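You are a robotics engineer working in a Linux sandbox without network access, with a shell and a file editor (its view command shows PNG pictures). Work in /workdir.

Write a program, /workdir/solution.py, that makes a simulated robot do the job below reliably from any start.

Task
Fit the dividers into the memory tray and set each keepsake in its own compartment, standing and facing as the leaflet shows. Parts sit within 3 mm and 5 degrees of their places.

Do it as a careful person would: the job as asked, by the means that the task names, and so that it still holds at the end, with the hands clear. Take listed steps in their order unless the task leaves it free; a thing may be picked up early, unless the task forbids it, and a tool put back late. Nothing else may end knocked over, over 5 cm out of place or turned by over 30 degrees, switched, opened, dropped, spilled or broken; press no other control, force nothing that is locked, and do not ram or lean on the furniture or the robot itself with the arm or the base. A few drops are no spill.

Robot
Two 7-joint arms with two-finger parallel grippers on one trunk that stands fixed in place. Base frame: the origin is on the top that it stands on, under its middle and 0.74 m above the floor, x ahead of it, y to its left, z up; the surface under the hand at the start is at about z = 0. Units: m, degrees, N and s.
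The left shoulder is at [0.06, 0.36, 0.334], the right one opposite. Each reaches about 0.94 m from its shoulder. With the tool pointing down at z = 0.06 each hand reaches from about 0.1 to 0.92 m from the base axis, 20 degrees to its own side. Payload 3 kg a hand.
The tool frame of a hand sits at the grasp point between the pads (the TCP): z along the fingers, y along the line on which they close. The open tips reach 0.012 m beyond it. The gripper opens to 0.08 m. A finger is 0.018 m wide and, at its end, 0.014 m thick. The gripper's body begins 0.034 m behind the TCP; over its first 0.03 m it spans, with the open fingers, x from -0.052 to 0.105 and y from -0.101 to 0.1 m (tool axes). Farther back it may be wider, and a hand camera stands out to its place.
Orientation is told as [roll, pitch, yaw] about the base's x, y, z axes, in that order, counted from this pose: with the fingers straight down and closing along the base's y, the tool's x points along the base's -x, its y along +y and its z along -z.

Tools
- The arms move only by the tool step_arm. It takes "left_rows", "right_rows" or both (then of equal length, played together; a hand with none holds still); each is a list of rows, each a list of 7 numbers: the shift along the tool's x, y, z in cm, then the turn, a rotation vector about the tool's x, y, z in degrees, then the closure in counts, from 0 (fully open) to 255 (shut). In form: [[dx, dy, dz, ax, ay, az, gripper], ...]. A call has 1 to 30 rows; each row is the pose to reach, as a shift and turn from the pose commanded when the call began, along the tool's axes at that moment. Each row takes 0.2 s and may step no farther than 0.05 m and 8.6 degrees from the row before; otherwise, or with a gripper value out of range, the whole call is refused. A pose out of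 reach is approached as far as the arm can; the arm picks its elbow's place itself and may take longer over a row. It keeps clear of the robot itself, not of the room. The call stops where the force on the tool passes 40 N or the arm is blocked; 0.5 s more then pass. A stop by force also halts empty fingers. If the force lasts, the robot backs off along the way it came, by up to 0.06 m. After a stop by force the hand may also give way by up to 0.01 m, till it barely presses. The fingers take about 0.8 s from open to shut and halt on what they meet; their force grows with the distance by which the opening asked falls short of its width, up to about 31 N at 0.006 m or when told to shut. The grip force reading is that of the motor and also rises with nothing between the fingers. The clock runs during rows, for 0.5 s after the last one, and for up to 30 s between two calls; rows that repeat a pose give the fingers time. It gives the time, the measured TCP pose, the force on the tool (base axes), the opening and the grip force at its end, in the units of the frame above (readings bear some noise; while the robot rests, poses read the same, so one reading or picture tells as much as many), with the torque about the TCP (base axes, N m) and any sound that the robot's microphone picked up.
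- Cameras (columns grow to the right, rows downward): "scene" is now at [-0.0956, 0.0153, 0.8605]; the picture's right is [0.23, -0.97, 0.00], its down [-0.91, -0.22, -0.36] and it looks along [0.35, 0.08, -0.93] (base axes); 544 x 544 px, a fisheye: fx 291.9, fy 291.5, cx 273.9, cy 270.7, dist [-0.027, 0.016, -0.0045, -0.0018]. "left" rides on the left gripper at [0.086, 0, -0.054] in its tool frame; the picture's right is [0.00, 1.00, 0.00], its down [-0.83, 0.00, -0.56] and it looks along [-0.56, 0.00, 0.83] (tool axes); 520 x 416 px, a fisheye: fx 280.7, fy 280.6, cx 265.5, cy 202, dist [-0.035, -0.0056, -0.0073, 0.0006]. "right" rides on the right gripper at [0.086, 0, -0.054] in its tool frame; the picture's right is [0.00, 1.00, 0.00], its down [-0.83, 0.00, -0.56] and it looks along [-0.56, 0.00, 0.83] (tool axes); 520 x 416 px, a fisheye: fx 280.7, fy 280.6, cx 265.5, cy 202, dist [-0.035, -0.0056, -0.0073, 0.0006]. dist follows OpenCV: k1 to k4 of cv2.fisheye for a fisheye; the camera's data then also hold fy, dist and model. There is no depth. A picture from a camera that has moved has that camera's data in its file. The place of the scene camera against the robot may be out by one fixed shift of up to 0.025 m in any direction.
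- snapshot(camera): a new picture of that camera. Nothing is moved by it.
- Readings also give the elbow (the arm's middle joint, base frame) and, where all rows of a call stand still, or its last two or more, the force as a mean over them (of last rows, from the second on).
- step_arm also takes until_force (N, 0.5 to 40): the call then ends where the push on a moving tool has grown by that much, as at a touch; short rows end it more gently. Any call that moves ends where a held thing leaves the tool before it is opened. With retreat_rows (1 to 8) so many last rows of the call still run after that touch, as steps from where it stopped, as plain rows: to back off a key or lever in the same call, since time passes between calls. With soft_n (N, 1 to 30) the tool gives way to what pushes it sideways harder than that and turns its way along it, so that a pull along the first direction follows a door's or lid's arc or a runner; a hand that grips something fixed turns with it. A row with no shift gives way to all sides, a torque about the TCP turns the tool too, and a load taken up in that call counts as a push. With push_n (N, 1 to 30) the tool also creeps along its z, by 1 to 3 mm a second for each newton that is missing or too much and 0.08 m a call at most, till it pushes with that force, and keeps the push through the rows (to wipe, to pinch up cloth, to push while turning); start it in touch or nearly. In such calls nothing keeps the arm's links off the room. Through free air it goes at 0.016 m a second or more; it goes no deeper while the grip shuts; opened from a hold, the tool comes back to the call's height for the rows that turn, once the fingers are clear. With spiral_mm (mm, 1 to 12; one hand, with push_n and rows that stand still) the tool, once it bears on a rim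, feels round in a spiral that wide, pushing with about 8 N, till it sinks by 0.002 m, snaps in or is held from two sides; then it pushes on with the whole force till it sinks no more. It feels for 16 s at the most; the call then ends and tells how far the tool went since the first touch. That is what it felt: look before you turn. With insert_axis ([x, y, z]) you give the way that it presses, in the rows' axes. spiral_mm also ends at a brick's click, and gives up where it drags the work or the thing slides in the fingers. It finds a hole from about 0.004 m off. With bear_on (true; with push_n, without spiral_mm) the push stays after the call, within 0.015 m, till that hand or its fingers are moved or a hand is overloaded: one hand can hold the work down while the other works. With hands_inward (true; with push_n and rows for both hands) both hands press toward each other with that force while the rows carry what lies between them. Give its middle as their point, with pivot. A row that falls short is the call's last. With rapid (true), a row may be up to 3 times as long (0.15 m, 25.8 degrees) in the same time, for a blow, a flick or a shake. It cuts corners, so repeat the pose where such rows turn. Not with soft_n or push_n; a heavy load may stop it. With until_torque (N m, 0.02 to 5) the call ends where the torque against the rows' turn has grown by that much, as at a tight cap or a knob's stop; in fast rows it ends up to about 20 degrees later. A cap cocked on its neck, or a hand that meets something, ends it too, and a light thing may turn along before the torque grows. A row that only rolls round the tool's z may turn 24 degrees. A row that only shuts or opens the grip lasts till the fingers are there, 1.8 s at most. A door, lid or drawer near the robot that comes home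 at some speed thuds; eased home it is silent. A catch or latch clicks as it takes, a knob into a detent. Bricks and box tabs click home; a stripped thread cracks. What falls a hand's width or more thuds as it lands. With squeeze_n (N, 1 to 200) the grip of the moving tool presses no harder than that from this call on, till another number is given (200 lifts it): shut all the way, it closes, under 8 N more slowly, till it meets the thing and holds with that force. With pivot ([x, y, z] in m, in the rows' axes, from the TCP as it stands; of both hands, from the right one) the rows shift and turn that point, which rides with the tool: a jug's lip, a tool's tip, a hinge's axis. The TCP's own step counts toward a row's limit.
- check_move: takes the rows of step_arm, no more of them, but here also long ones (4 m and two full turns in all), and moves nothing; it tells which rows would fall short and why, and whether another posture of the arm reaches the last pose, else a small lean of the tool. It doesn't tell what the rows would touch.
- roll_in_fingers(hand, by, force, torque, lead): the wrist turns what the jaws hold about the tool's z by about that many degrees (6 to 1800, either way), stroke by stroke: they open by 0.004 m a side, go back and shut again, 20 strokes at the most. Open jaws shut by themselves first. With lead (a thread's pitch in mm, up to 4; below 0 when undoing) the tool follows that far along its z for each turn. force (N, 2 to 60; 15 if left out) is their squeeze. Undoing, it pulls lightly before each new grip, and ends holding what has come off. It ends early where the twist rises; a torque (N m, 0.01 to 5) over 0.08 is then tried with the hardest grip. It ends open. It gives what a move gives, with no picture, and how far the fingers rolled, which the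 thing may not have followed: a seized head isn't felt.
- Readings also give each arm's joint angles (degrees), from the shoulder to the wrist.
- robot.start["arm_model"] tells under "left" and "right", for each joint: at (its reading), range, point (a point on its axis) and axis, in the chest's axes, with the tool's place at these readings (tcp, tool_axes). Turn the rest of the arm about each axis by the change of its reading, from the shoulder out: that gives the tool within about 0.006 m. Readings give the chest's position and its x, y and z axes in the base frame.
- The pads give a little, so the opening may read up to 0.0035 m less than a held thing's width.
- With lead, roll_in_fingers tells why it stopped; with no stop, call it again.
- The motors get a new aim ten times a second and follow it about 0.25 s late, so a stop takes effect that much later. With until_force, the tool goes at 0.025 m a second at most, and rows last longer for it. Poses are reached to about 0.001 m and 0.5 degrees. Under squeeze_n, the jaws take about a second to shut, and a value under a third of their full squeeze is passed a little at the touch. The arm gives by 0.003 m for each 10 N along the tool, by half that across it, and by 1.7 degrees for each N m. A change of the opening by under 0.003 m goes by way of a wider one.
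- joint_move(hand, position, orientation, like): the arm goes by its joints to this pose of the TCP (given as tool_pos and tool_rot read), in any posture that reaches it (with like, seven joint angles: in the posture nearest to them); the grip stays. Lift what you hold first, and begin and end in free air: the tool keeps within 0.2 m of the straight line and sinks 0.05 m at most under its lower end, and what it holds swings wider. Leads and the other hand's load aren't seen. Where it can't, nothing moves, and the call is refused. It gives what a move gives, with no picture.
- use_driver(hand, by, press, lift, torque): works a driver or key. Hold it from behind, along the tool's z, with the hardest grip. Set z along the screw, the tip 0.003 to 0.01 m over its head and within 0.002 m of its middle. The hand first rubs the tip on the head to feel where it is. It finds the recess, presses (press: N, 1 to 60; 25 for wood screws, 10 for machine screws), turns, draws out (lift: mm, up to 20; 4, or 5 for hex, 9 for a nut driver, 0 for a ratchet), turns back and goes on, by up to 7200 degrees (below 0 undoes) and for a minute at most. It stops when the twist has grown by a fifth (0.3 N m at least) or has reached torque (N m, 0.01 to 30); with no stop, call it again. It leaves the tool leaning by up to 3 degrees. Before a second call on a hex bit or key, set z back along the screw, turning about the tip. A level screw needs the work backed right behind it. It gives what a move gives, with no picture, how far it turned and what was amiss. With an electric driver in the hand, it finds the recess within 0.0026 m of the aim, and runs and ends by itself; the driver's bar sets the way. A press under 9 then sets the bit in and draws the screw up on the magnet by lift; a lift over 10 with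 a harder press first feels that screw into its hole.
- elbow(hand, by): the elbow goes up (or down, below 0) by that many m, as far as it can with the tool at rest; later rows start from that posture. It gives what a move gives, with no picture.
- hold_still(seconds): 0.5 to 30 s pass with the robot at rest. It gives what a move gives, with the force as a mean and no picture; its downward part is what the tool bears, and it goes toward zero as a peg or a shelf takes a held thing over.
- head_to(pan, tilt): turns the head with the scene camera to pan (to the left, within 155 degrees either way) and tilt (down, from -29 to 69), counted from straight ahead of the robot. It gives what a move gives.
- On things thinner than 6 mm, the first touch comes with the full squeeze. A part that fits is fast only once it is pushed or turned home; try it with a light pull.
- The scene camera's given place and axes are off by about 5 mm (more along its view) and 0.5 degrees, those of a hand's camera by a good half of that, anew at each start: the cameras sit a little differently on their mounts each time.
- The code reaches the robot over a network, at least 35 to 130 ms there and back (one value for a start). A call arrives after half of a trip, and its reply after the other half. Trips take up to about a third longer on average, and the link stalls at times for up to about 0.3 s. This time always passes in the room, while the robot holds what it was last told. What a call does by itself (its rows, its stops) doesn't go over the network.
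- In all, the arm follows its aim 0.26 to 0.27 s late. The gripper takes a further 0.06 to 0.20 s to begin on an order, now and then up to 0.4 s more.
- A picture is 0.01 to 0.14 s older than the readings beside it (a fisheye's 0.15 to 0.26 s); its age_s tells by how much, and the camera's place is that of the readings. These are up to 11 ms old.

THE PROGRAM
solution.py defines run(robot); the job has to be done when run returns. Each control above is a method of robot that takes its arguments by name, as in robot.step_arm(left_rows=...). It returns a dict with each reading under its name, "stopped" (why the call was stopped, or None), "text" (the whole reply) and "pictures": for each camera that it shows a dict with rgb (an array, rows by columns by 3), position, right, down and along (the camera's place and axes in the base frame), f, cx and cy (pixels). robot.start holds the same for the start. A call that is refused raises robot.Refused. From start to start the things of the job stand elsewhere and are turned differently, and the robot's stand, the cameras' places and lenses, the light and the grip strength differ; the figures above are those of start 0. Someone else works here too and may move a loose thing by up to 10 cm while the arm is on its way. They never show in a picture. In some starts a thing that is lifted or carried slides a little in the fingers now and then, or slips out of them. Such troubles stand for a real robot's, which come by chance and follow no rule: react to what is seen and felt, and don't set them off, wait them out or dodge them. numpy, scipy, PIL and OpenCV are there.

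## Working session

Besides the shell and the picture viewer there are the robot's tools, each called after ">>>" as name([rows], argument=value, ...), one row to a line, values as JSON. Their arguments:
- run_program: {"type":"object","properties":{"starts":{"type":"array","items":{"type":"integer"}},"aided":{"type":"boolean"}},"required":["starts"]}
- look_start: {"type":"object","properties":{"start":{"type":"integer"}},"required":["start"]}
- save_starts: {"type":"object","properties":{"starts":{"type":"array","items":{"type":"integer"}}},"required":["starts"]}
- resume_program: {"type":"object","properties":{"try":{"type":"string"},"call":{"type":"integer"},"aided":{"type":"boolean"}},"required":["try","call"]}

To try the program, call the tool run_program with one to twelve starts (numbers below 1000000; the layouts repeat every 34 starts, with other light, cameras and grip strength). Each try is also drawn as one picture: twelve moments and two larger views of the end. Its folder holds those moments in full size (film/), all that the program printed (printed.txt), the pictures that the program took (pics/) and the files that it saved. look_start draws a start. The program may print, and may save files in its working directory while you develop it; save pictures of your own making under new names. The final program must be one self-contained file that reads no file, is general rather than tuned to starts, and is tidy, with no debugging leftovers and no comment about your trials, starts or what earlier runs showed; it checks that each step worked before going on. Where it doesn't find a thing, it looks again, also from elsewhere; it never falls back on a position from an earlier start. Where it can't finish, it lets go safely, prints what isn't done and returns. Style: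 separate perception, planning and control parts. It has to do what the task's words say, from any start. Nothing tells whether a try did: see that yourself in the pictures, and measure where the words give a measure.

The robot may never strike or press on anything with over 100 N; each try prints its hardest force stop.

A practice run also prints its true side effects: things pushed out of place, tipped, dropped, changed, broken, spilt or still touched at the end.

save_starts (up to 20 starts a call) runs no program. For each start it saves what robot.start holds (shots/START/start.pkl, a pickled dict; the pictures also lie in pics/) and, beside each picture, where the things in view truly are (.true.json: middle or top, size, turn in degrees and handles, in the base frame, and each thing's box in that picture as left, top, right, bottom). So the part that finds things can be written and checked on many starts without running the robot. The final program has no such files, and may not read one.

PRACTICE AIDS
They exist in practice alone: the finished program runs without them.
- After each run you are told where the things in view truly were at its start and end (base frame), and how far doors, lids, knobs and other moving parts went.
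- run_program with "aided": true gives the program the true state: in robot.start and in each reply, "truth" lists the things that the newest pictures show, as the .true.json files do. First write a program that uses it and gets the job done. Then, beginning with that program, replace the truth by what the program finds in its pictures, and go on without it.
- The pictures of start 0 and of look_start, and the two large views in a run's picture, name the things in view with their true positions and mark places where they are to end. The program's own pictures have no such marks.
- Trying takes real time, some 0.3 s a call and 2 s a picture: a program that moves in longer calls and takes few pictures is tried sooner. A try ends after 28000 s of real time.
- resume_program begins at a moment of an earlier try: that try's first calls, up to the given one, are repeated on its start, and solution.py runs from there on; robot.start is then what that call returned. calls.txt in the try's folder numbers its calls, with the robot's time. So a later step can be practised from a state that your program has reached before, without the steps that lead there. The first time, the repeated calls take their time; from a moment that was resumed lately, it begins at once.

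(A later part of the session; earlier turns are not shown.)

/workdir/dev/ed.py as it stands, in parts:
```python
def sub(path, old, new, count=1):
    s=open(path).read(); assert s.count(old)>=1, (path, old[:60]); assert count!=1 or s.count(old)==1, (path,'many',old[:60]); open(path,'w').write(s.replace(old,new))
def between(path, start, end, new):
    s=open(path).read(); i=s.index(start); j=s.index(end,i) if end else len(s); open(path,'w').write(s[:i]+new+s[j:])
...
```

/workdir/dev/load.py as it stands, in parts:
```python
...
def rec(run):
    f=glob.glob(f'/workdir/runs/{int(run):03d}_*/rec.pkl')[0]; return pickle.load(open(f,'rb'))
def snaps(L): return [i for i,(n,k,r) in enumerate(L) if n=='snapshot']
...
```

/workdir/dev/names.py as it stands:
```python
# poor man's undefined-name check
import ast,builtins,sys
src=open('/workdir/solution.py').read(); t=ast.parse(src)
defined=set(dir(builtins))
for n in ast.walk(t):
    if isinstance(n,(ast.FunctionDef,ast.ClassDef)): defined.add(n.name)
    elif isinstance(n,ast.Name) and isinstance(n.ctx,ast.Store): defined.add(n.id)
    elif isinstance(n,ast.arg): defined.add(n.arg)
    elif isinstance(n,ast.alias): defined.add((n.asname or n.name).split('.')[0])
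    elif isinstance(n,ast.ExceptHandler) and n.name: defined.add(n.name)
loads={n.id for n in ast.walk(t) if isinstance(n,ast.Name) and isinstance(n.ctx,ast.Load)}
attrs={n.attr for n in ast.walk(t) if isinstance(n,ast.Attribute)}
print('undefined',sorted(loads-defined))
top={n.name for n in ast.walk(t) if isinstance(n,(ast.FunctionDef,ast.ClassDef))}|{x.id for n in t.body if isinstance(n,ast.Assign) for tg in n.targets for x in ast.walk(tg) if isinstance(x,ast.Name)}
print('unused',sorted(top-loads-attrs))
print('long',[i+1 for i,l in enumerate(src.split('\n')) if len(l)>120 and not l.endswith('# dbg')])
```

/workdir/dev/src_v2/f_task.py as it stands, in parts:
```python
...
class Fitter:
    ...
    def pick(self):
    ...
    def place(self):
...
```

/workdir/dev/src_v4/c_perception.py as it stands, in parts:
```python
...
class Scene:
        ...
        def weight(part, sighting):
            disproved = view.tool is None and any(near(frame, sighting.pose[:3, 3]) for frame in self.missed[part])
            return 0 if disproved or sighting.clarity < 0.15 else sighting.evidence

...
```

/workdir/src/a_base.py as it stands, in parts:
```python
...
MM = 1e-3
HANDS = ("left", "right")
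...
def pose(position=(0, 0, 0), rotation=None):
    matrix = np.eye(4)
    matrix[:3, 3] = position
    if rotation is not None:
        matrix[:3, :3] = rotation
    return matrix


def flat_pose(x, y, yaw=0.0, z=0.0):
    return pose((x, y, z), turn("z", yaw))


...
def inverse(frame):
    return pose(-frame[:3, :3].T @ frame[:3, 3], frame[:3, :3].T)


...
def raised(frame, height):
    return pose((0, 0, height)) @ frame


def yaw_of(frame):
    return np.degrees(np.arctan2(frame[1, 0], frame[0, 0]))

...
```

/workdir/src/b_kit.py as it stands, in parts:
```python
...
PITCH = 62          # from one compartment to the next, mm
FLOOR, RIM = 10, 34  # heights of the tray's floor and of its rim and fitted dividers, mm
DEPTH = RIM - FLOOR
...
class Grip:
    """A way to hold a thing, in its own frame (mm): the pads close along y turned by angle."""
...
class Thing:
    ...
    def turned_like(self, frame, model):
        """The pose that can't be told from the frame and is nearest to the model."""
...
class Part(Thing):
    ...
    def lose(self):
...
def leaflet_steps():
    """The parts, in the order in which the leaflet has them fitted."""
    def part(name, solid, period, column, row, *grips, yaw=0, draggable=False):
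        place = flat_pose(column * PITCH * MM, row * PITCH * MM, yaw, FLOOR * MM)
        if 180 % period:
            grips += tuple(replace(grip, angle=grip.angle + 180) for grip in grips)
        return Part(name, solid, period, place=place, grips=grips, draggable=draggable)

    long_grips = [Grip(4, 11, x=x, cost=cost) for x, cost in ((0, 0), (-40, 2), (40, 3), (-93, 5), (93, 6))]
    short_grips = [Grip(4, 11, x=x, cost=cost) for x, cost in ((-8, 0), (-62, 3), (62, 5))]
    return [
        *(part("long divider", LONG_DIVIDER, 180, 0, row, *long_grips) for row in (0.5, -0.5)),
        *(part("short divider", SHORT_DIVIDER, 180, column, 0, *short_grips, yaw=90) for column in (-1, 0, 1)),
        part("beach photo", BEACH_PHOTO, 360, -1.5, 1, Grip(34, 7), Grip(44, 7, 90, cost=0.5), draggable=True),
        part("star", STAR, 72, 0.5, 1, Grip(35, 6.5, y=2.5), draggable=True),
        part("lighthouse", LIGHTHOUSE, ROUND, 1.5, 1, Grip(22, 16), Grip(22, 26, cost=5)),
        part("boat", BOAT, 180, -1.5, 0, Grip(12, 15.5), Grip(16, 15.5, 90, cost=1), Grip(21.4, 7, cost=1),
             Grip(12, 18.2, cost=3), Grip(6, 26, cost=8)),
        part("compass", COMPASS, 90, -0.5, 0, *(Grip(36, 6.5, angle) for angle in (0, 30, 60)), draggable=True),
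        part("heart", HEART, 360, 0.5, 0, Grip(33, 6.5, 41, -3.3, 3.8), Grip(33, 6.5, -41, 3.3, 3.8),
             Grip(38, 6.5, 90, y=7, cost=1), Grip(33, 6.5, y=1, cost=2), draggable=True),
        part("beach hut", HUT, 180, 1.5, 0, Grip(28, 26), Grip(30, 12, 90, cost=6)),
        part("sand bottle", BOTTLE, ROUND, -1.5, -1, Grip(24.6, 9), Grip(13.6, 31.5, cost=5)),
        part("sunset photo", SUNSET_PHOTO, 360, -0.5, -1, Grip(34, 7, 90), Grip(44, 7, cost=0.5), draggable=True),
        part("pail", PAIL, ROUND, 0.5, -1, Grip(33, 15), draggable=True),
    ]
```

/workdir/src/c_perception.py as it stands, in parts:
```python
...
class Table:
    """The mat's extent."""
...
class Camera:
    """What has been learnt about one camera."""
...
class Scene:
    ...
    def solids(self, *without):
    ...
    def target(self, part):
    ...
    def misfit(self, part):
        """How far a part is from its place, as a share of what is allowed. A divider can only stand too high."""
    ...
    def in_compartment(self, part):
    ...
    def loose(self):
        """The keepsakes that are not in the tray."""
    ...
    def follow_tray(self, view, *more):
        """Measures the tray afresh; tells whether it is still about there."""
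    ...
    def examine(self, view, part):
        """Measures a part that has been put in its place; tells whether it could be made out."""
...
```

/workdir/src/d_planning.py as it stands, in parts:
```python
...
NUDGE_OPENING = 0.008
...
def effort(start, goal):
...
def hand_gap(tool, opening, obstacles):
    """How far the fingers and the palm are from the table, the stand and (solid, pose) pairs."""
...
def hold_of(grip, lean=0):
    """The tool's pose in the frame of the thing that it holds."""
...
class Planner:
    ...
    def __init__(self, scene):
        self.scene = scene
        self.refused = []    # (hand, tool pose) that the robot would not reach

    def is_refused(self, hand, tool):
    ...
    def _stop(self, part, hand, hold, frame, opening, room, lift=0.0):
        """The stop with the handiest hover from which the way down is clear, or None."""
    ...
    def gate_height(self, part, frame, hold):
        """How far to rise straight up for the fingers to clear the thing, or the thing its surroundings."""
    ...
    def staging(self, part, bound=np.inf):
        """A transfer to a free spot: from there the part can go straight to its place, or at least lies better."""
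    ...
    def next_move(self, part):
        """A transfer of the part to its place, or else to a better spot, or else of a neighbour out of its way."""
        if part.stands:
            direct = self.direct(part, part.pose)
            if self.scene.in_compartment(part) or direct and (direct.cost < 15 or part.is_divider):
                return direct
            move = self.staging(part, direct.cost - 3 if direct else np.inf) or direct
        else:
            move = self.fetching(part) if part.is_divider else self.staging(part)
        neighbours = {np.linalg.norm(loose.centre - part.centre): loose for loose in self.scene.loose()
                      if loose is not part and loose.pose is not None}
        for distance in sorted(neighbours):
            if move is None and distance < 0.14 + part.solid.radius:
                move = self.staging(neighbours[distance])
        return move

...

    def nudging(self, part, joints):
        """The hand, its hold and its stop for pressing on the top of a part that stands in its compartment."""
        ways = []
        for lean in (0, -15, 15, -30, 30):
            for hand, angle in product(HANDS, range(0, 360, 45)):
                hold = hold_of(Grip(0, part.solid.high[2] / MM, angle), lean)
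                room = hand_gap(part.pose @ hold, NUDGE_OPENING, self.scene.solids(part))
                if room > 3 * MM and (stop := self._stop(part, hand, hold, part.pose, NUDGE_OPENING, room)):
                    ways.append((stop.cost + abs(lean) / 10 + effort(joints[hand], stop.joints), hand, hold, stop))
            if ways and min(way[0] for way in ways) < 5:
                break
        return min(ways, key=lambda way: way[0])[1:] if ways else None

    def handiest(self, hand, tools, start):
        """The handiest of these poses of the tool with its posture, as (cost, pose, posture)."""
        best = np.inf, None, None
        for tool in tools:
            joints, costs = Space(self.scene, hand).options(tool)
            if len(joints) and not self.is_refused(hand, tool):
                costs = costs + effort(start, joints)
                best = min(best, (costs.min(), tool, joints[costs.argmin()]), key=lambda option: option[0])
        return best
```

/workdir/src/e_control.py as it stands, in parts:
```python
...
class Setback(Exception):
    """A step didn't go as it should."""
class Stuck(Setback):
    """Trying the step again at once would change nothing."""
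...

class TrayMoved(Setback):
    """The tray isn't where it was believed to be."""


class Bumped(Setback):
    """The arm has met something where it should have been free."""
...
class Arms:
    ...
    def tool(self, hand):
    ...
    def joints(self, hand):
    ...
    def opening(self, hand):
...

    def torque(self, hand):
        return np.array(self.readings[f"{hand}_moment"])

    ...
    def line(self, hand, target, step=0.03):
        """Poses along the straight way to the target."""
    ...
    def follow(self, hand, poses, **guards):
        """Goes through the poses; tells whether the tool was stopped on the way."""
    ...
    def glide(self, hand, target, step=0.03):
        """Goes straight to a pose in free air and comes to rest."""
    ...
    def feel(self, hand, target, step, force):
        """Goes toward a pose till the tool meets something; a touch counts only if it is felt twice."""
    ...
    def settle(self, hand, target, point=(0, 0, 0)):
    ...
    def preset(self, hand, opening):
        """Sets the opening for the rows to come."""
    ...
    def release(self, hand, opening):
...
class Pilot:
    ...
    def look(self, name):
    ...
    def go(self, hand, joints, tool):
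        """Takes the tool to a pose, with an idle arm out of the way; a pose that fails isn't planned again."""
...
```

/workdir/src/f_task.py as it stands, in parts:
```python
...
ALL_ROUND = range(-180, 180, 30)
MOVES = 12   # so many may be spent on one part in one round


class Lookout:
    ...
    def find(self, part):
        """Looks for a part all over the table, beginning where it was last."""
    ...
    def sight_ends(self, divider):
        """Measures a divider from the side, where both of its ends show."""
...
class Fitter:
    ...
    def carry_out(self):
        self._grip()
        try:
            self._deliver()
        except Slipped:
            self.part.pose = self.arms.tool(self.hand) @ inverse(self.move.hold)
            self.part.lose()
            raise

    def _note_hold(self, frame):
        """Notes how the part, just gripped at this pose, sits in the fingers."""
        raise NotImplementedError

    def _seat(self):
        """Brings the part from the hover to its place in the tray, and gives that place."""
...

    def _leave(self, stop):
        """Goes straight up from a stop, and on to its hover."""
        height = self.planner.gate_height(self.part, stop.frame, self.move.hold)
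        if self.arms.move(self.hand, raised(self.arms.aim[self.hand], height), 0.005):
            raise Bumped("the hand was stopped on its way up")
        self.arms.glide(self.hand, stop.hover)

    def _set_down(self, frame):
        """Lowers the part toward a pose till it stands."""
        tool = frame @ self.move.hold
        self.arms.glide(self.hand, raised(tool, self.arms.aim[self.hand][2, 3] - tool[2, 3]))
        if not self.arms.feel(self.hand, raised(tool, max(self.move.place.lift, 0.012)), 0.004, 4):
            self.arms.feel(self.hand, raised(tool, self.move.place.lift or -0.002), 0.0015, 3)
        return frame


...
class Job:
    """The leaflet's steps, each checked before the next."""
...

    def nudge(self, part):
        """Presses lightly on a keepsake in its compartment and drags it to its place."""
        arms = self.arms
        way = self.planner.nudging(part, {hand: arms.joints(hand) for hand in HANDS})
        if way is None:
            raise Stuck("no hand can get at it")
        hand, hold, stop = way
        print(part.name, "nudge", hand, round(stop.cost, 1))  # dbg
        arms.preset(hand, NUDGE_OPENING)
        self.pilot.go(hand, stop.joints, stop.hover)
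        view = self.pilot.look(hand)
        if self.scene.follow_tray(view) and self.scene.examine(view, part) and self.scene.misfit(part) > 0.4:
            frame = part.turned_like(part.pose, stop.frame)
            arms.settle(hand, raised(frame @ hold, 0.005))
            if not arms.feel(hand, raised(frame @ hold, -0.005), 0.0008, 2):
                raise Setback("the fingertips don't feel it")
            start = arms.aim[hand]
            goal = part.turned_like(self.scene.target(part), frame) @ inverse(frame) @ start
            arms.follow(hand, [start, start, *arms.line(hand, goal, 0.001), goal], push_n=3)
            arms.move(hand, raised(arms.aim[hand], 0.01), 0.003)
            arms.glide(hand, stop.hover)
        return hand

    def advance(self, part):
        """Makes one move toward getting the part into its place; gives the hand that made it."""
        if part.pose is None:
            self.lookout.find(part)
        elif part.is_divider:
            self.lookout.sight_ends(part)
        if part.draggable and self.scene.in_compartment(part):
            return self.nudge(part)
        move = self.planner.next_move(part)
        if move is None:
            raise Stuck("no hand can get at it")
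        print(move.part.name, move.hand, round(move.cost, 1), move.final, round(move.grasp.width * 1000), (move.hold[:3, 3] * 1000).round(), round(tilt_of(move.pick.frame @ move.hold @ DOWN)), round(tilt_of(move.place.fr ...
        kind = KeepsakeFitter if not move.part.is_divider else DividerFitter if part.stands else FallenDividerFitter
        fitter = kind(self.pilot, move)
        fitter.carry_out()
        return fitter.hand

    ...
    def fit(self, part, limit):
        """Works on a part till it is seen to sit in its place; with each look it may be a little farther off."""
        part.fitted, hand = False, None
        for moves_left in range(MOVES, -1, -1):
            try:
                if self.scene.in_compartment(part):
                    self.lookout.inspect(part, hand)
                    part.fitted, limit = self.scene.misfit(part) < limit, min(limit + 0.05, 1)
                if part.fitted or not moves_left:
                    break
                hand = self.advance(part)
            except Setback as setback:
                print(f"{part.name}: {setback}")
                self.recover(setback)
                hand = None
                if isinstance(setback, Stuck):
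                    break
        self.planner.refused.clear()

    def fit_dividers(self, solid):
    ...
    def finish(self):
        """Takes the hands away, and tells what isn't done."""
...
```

View /workdir/pics/m.png

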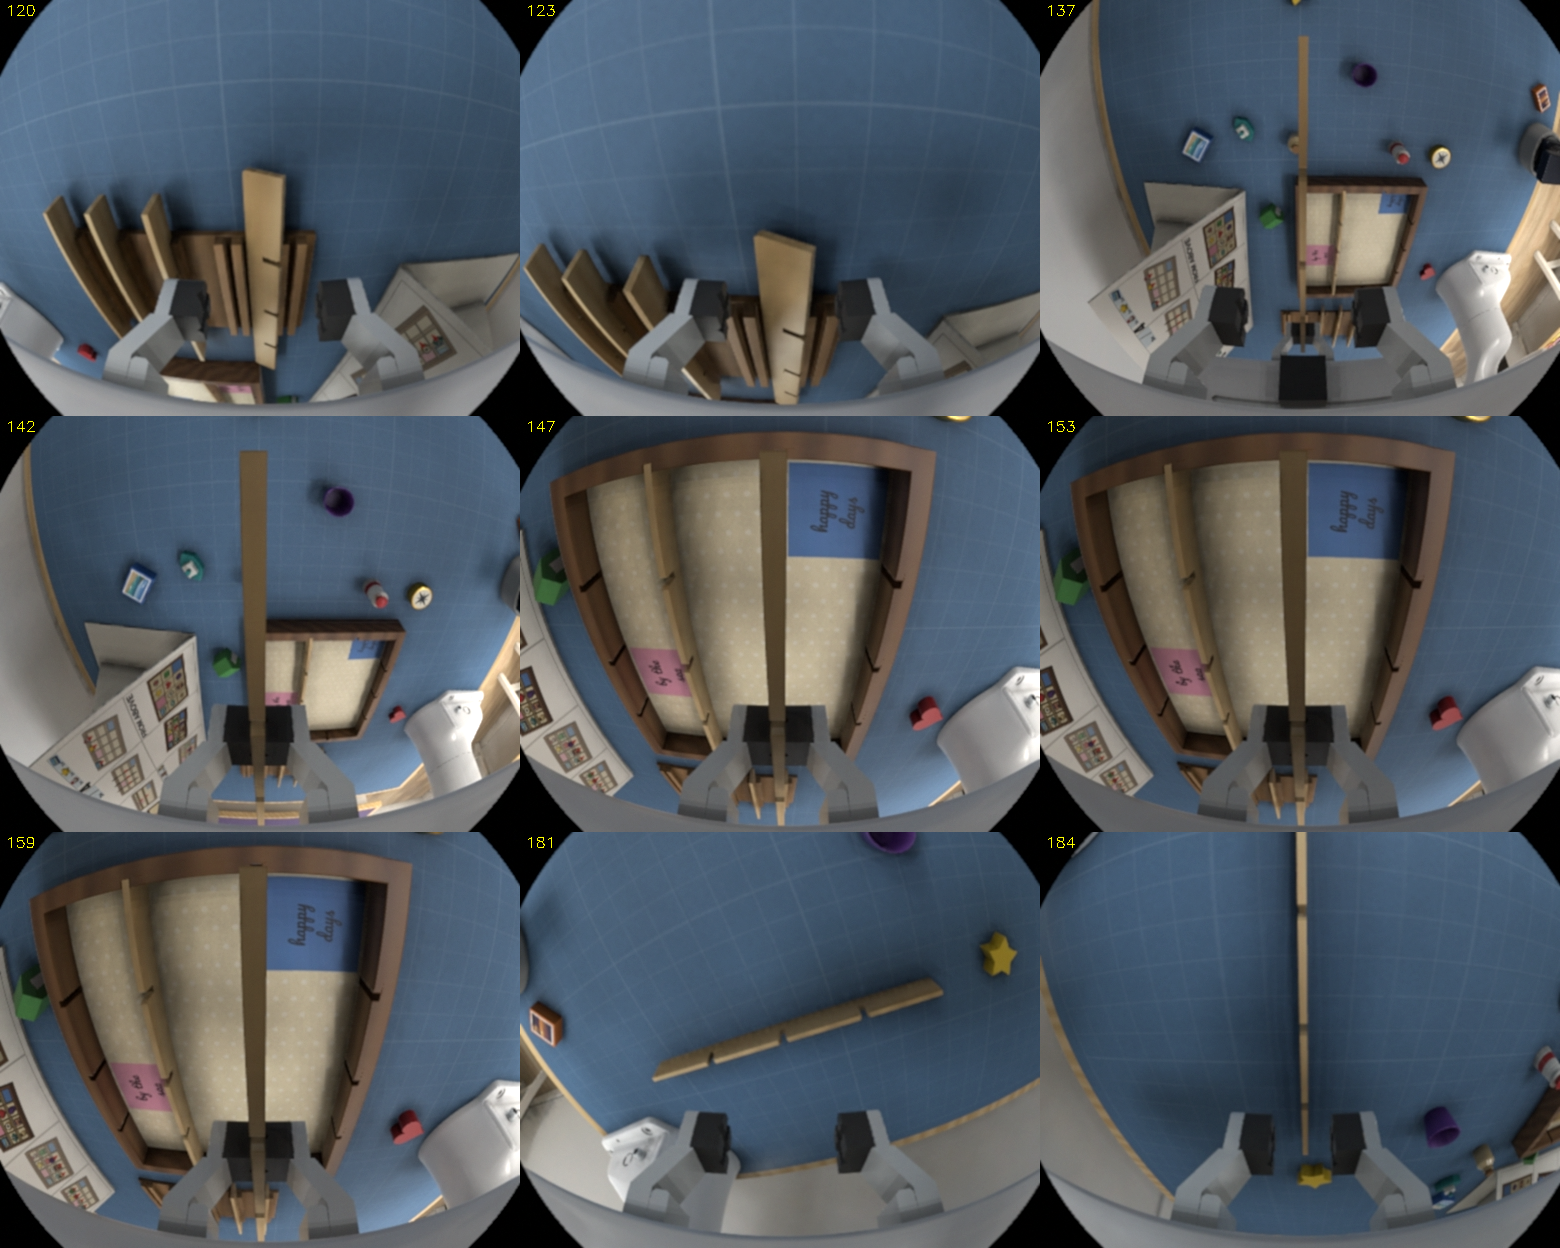

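```bash
cd /workdir/dev && cat ed.py && cat > e1.py <<'EOF'
from ed import *
sub(C,'''class TrayMoved(Setback):''','''class Jammed(Setback):
    """What the hand holds doesn't come free of the tray."""


class TrayMoved(Setback):''')
sub(C,'''    def torque(self, hand):''','''    def weight(self, hand):
        return -self.readings[f"{hand}_force"][2]

    def torque(self, hand):''')
sub(T,'''        except Slipped:
            self.part.pose = self.arms.tool(self.hand) @ inverse(self.move.hold)
            self.part.lose()
            raise
''','''        except Slipped:
            self.part.pose = self.arms.tool(self.hand) @ inverse(self.move.hold)
            self.part.lose()
            raise
        except Jammed:
            self.part.pose = self.arms.tool(self.hand) @ inverse(self.move.hold)
            self.planner.refused.append((self.hand, self.arms.tool(self.hand)))
            self.arms.release(self.hand, self.move.pick.opening)
            raise
''')
sub(T,'''            except Slipped:
                raise
            except Setback as setback:
                print(f"{part.name}: {setback}")''','''            except (Slipped, Jammed):
                raise
            except Setback as setback:
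                print(f"{part.name}: {setback}")''')
between(T,'''    def _leave(self, stop):''','''    def _set_down(self, frame):''','''    def _leave(self, stop):
        """Goes straight up from a stop, and on to its hover."""
        arms, hand, start = self.arms, self.hand, self.arms.aim[self.hand]
        if arms.move(hand, raised(start, self.planner.gate_height(self.part, stop.frame, self.move.hold)), 0.005):
            raise Bumped("the hand was stopped on its way up")
        if hand in arms.loads and arms.weight(hand) > HEAVIEST:
            arms.feel(hand, start, 0.002, 8)
            raise Jammed("it doesn't come free")
        arms.glide(hand, stop.hover)

''')
sub(T,'''MOVES = 12   # so many may be spent on one part in one round
''','''MOVES = 12       # so many may be spent on one part in one round
HEAVIEST = 2.8   # N; no part weighs as much
''')
between(T,'''    def nudge(self, part):''','''    def advance(self, part):''','''    def _hover_over(self, part, x, opening):
        """Brings the fingertips over a part's top, so many mm from its middle; gives the hand, its hold and its stop."""
        way = self.planner.touching(part, x, opening, {hand: self.arms.joints(hand) for hand in HANDS})
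        if way is None:
            raise Stuck("no hand can get at it")
        hand, _, stop = way
        print(part.name, "nudge", hand, round(stop.cost, 1))  # dbg
        self.arms.preset(hand, opening)
        self.pilot.go(hand, stop.joints, stop.hover)
        return way

    def press(self, divider):
        """Presses down the higher end of a divider that has gone most of its way in."""
        arms = self.arms
        x = np.sign(divider.pose[2, 0]) * (divider.solid.high[0] / MM - PITCH / 2 - 2)
        hand, hold, stop = self._hover_over(divider, x, 0)
        if self.scene.follow_tray(self.pilot.look(hand)):
            home = divider.turned_like(self.scene.target(divider), divider.pose) @ hold
            arms.glide(hand, raised(home, DEPTH * MM))
            arms.move(hand, raised(home, -0.005), 0.0015, until_force=12)
            arms.move(hand, raised(home, DEPTH * MM), 0.005)
            arms.glide(hand, stop.hover)
        return hand

    def nudge(self, part):
        """Presses lightly on a keepsake in its compartment and drags it to its place."""
        arms = self.arms
        hand, hold, stop = self._hover_over(part, 0, NUDGE_OPENING)
        view = self.pilot.look(hand)
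        if self.scene.follow_tray(view) and self.scene.examine(view, part) and self.scene.misfit(part) > 0.4:
            frame = part.turned_like(part.pose, stop.frame)
            arms.settle(hand, raised(frame @ hold, 0.005))
            if not arms.feel(hand, raised(frame @ hold, -0.005), 0.0008, 2):
                raise Setback("the fingertips don't feel it")
            start = arms.aim[hand]
            goal = part.turned_like(self.scene.target(part), frame) @ inverse(frame) @ start
            arms.follow(hand, [start, start, *arms.line(hand, goal, 0.001), goal], push_n=3)
            arms.move(hand, raised(arms.aim[hand], 0.01), 0.003)
            arms.glide(hand, stop.hover)
        return hand

''')
sub(T,'''        if part.pose is None:
            self.lookout.find(part)
        elif part.is_divider:
            self.lookout.sight_ends(part)
''','''        if part.is_divider and self.scene.in_compartment(part) and part.pose[2, 3] < (FLOOR + 9) * MM:
            return self.press(part)
        if part.pose is None:
            self.lookout.find(part)
        elif part.is_divider:
            self.lookout.sight_ends(part)
''')
sub(T,'''        self.planner.refused.clear()
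''','''        self.planner.forget()
''')
between(L,'''    def nudging(self, part, joints):''','''    def handiest(''','''    def touching(self, part, x, opening, joints):
        """The hand, its hold and its stop for pressing on a part in the tray, so many mm from its middle."""
        ways, frame = [], flat_pose(*part.pose[:2, 3], yaw_of(part.pose), part.pose[2, 3])
        for lean in (0, -15, 15, -30, 30):
            for hand, angle in product(HANDS, range(0, 360, 45)):
                hold = hold_of(Grip(0, part.solid.high[2] / MM, angle, x), lean)
                room = hand_gap(frame @ hold, opening, self.scene.solids(part))
                if room > 3 * MM and (stop := self._stop(part, hand, hold, frame, opening, room, carrying=False)):
                    ways.append((stop.cost + abs(lean) / 10 + effort(joints[hand], stop.joints), hand, hold, stop))
            if ways and min(way[0] for way in ways) < 5:
                break
        return min(ways, key=lambda way: way[0])[1:] if ways else None

''')
sub(L,'''        self.refused = []    # (hand, tool pose) that the robot would not reach
''','''        self.refused = []   # (hand, tool pose) that have failed
        self.cleared = []   # the parts that have been put out of the way

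    def forget(self):
        self.refused, self.cleared = [], []
''')
sub(L,'''                      if loose is not part and loose.pose is not None}
        for distance in sorted(neighbours):
            if move is None and distance < 0.14 + part.solid.radius:
                move = self.staging(neighbours[distance])
''','''                      if loose not in (part, *self.cleared) and loose.pose is not None}
        for distance in sorted(neighbours):
            if move is None and distance < 0.14 + part.solid.radius:
                move = self.staging(neighbours[distance])
                self.cleared.append(neighbours[distance])
''')
sub(K,'''    long_grips = [Grip(4, 11, x=x, cost=cost) for x, cost in ((0, 0), (-40, 2), (40, 3), (-93, 5), (93, 6))]
    short_grips = [Grip(4, 11, x=x, cost=cost) for x, cost in ((-8, 0), (-62, 3), (62, 5))]
''','''    def along_top(*places):
        return [Grip(4, tips, x=x, cost=cost + more) for x, cost in places for tips, more in ((11, 0), (17, 7))]

    long_grips = along_top((0, 0), (-40, 2), (40, 3), (-93, 5), (93, 6))
    short_grips = along_top((-8, 0), (-62, 3), (62, 5))
''')
EOF
python e1.py; cat x12.py 2>/dev/null | head -5; ls
```

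```text
def sub(path, old, new, count=1):
    s=open(path).read(); assert s.count(old)>=1, (path, old[:60]); assert count!=1 or s.count(old)==1, (path,'many',old[:60]); open(path,'w').write(s.replace(old,new))
def between(path, start, end, new):
    s=open(path).read(); i=s.index(start); j=s.index(end,i) if end else len(s); open(path,'w').write(s[:i]+new+s[j:])
A,K,R,P,L,C,T=['/workdir/src/'+n+'.py' for n in ('a_base','b_kit','b_robot','c_perception','d_planning','e_control','f_task')]


def _run(robot):
    job = Job(robot); arms, pilot, scene = job.arms, job.pilot, job.scene
    scene.table = Table(np.array([-0.05, -0.7]), np.array([0.78, 0.7]))
cam.py
drops.pkl
drops.py
e1.py
ed.py
kin0.py
load.py
loc0.pkl
loc1.pkl
mk_drops.py
names.py
paint0.py
percep0.py
src_v1
src_v2
src_v3
src_v4
t1.py
t_bias.py
t_body.py
t_body2.py
t_bundle.py
t_cal.py
t_cam.py
t_cell.py
t_div.py
t_drop.py
t_err.py
t_exam.py
t_furn.py
t_hand.py
t_ik.py
t_ins.py
t_loc.py
t_look.py
t_moved.py
t_paint.py
t_plan.py
t_probe.py
t_regrip.py
t_right.py
t_search.py
t_see.py
t_seq.py
t_shape.py
t_shape2.py
t_slide.py
t_slip.py
t_surv.py
t_table.py
t_tol.py
t_top.py
t_tray.py
t_wall.py
truth_all.py
v1.py
wrap.py
x1.py
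x10.py
x11.py
x12.py
x13.py
x14.py
x15.py
x16.py
x17.py
x2.py
x3.py
x4.py
x5.py
x6.py
x7.py
x8.py
x9.py
xlib.py
```

```bash
cd /workdir/dev && export OMP_NUM_THREADS=1 OPENBLAS_NUM_THREADS=1 && sed -i 's/, opening, room, carrying=False)/, opening, room)/' ../src/d_planning.py && cat wrap.py && cat > mk_resume.py <<'EOF'
"""python mk_resume.py RUN CALL 'code' -> x18.py: resumes with the belief held at the last snapshot up to CALL"""
from load import *
run,call,code=sys.argv[1],int(sys.argv[2]),sys.argv[3]
L=pickle.load(open(f'/workdir/runs/{run}/rec.pkl','rb'))
cams={}; b=None
for i in snaps(L):
    if i<=call and L[i][2].get('belief'): b=L[i][2]['belief']; cams[L[i][1]['camera']]=[np.asarray(a).tolist() for a in b['camera']]
out=f'''

def _run(robot):
    job = Job(robot); sc, arms = job.scene, job.arms
    sc.table = Table(*map(np.array, {[np.asarray(a).tolist() for a in b['table']]}))
    for name, c in {cams}.items(): job.pilot.cameras[name] = Camera(*map(np.array, c))
    for t, p in zip((sc.tray, sc.holder, sc.leaflet, *sc.parts), {[None if p is None else p.round(6).tolist() for p in b['poses']]}): t.pose = None if p is None else np.array(p)
    for p, f in zip(sc.parts, {[bool(f) for f in b['fitted']]}): p.fitted = f
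    for h in HANDS: arms.preset(h, arms.opening(h))
    try:
        {code}
    except Setback as s:
        print("Stopped:", s)
    job.finish()
    print("fitted", "".join("+" if p.fitted else "-" for p in sc.parts))
'''
open('x18.py','w').write(out)
EOF
python mk_resume.py 025_start37 237 'job.fit_dividers(SHORT_DIVIDER)' && cd .. && ./build.sh dev/x18.py && python dev/names.py
```

```text
import pickle as _pk, time as _tm, traceback as _tb
np.set_printoptions(suppress=True, linewidth=200, precision=4)
_run = run
class _Rec:
    def __init__(s, r):
        s._r = r; s.start = r.start; s.Refused = r.Refused; s.log = [("start", {}, dict(r.start))]; s.t = {}
    def __getattr__(s, n):
        def f(**k):
            t = _tm.time()
            try:
                r = getattr(s._r, n)(**k)
            except s.Refused as e:
                s.log.append((n, k, "refused: " + str(e))); raise
            s.t[n] = s.t.get(n, 0) + _tm.time() - t
            s.log.append((n, k, dict(r))); return r
        return f
def run(robot):
    import builtins
    rec = _Rec(robot); t = _tm.time(); lines = []
    globals()["print"] = lambda *a: lines.append(f"[{len(rec.log) - 1}] " + " ".join(map(str, a)))
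    look = Pilot.look
    def noted(job, name):
        view = look(job, name); sc = job.scene; c = view.camera
        rec.log[-1][2]["belief"] = dict(name=name, table=(sc.table.low, sc.table.high), camera=(c.mount_error.copy(), c.shift.copy(), c.tint.copy()),
            poses=[t.pose for t in (sc.tray, sc.holder, sc.leaflet, *sc.parts)], fitted=[p.fitted for p in sc.parts])
        return view
    Pilot.look = noted
    try:
        _run(rec)
    except Exception:
        lines.append(_tb.format_exc()); builtins.print(lines[-1][-600:])
    _pk.dump(rec.log, open("rec.pkl", "wb")); open("notes.txt", "w").write("\n".join(lines) + "\n")
    builtins.print(lines[-1][-200:], "| real", round(_tm.time() - t), {k: round(v) for k, v in rec.t.items()})
undefined []
unused ['__getattr__', '__gt__', '__init__']
long [305, 306, 421, 858, 933, 1430, 1466, 1469, 2050, 2385, 2438, 2587, 2601, 2602, 2603, 2604]
```

>>> resume_program(try="025_start37", call=237)

```text
start 37: the program ran to its end; ended at 15345 s after 7962 calls; force stops 2, the hardest at 40 N; side effects: none; picture: runs/026_start37/film.png
truly, at the start (base frame, m): memory tray middle [0.4, 0.052, 0.017], turned -101.0 degrees; long divider middle [0.366, 0.4, 0.018], turned -80.0 degrees; long divider middle [0.407, 0.407, 0.018], turned -80.0 degrees; short divider middle [0.242, 0.377, 0.018], turned -80.0 degrees; short divider middle [0.283, 0.385, 0.018], turned -80.0 degrees; short divider middle [0.324, 0.392, 0.018], turned -80.0 degrees; beach photo block middle [0.267, -0.387, 0.009], turned 110.0 degrees; yellow star middle [0.331, -0.314, 0.008], turned -6.0 degrees; toy lighthouse middle [0.178, -0.067, 0.023], turned 151.0 degrees; toy boat middle [0.379, -0.41, 0.015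], turned -161.0 degrees; brass compass middle [0.226, -0.217, 0.008], turned 131.0 degrees; heart keepsake middle [0.204, -0.131, 0.008], turned 131.0 degrees; toy beach hut middle [0.075, -0.195, 0.017], turned -100.0 degrees; sand bottle middle [0.086, -0.065, 0.021], turned 112.0 degrees; sunset photo block middle [0.436, -0.235, 0.009], turned -42.0 degrees; toy pail middle [0.342, -0.176, 0.014], turned 82.0 degrees
truly, at the end (base frame, m): memory tray middle [0.111, 0.17, 0.017], turned -133.0 degrees; long divider middle [0.003, 0.221, 0.012], turned -133.0 degrees; long divider middle [0.381, -0.005, 0.002], turned -35.0 degrees; short divider middle [0.154, 0.207, 0.012], turned 173.0 degrees; short divider middle [0.111, 0.17, 0.024], turned -43.0 degrees; short divider middle [0.07, 0.125, 0.022], turned 137.0 degrees; beach photo block middle [0.267, -0.387, 0.009], turned 110.0 degrees; yellow star middle [0.331, -0.314, 0.008], turned -6.0 degrees; toy lighthouse middle [0.126, -0.051, 0.012], turned 51.0 degrees; toy boat middle [0.379, -0.41, 0.015], turned -161.0 degrees; brass compass middle [0.226, -0.217, 0.008], turned 131.0 degrees; heart keepsake middle [0.204, -0.131, 0.008], turned 131.0 degrees; toy beach hut middle [0.075, -0.195, 0.017], turned -100.0 degrees; sand bottle middle [0.086, -0.065, 0.021], turned 112.0 degrees; sunset photo block middle [0.436, -0.235, 0.009], turned -42.0 degrees; toy pail middle [0.342, -0.176, 0.014], turned 82.0 degrees
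[7962] fitted ++-++---------- | real 12456 {'step_arm': 9334, 'snapshot': 576, 'joint_move': 614, 'check_move': 172, 'hold_still': 1009}
```

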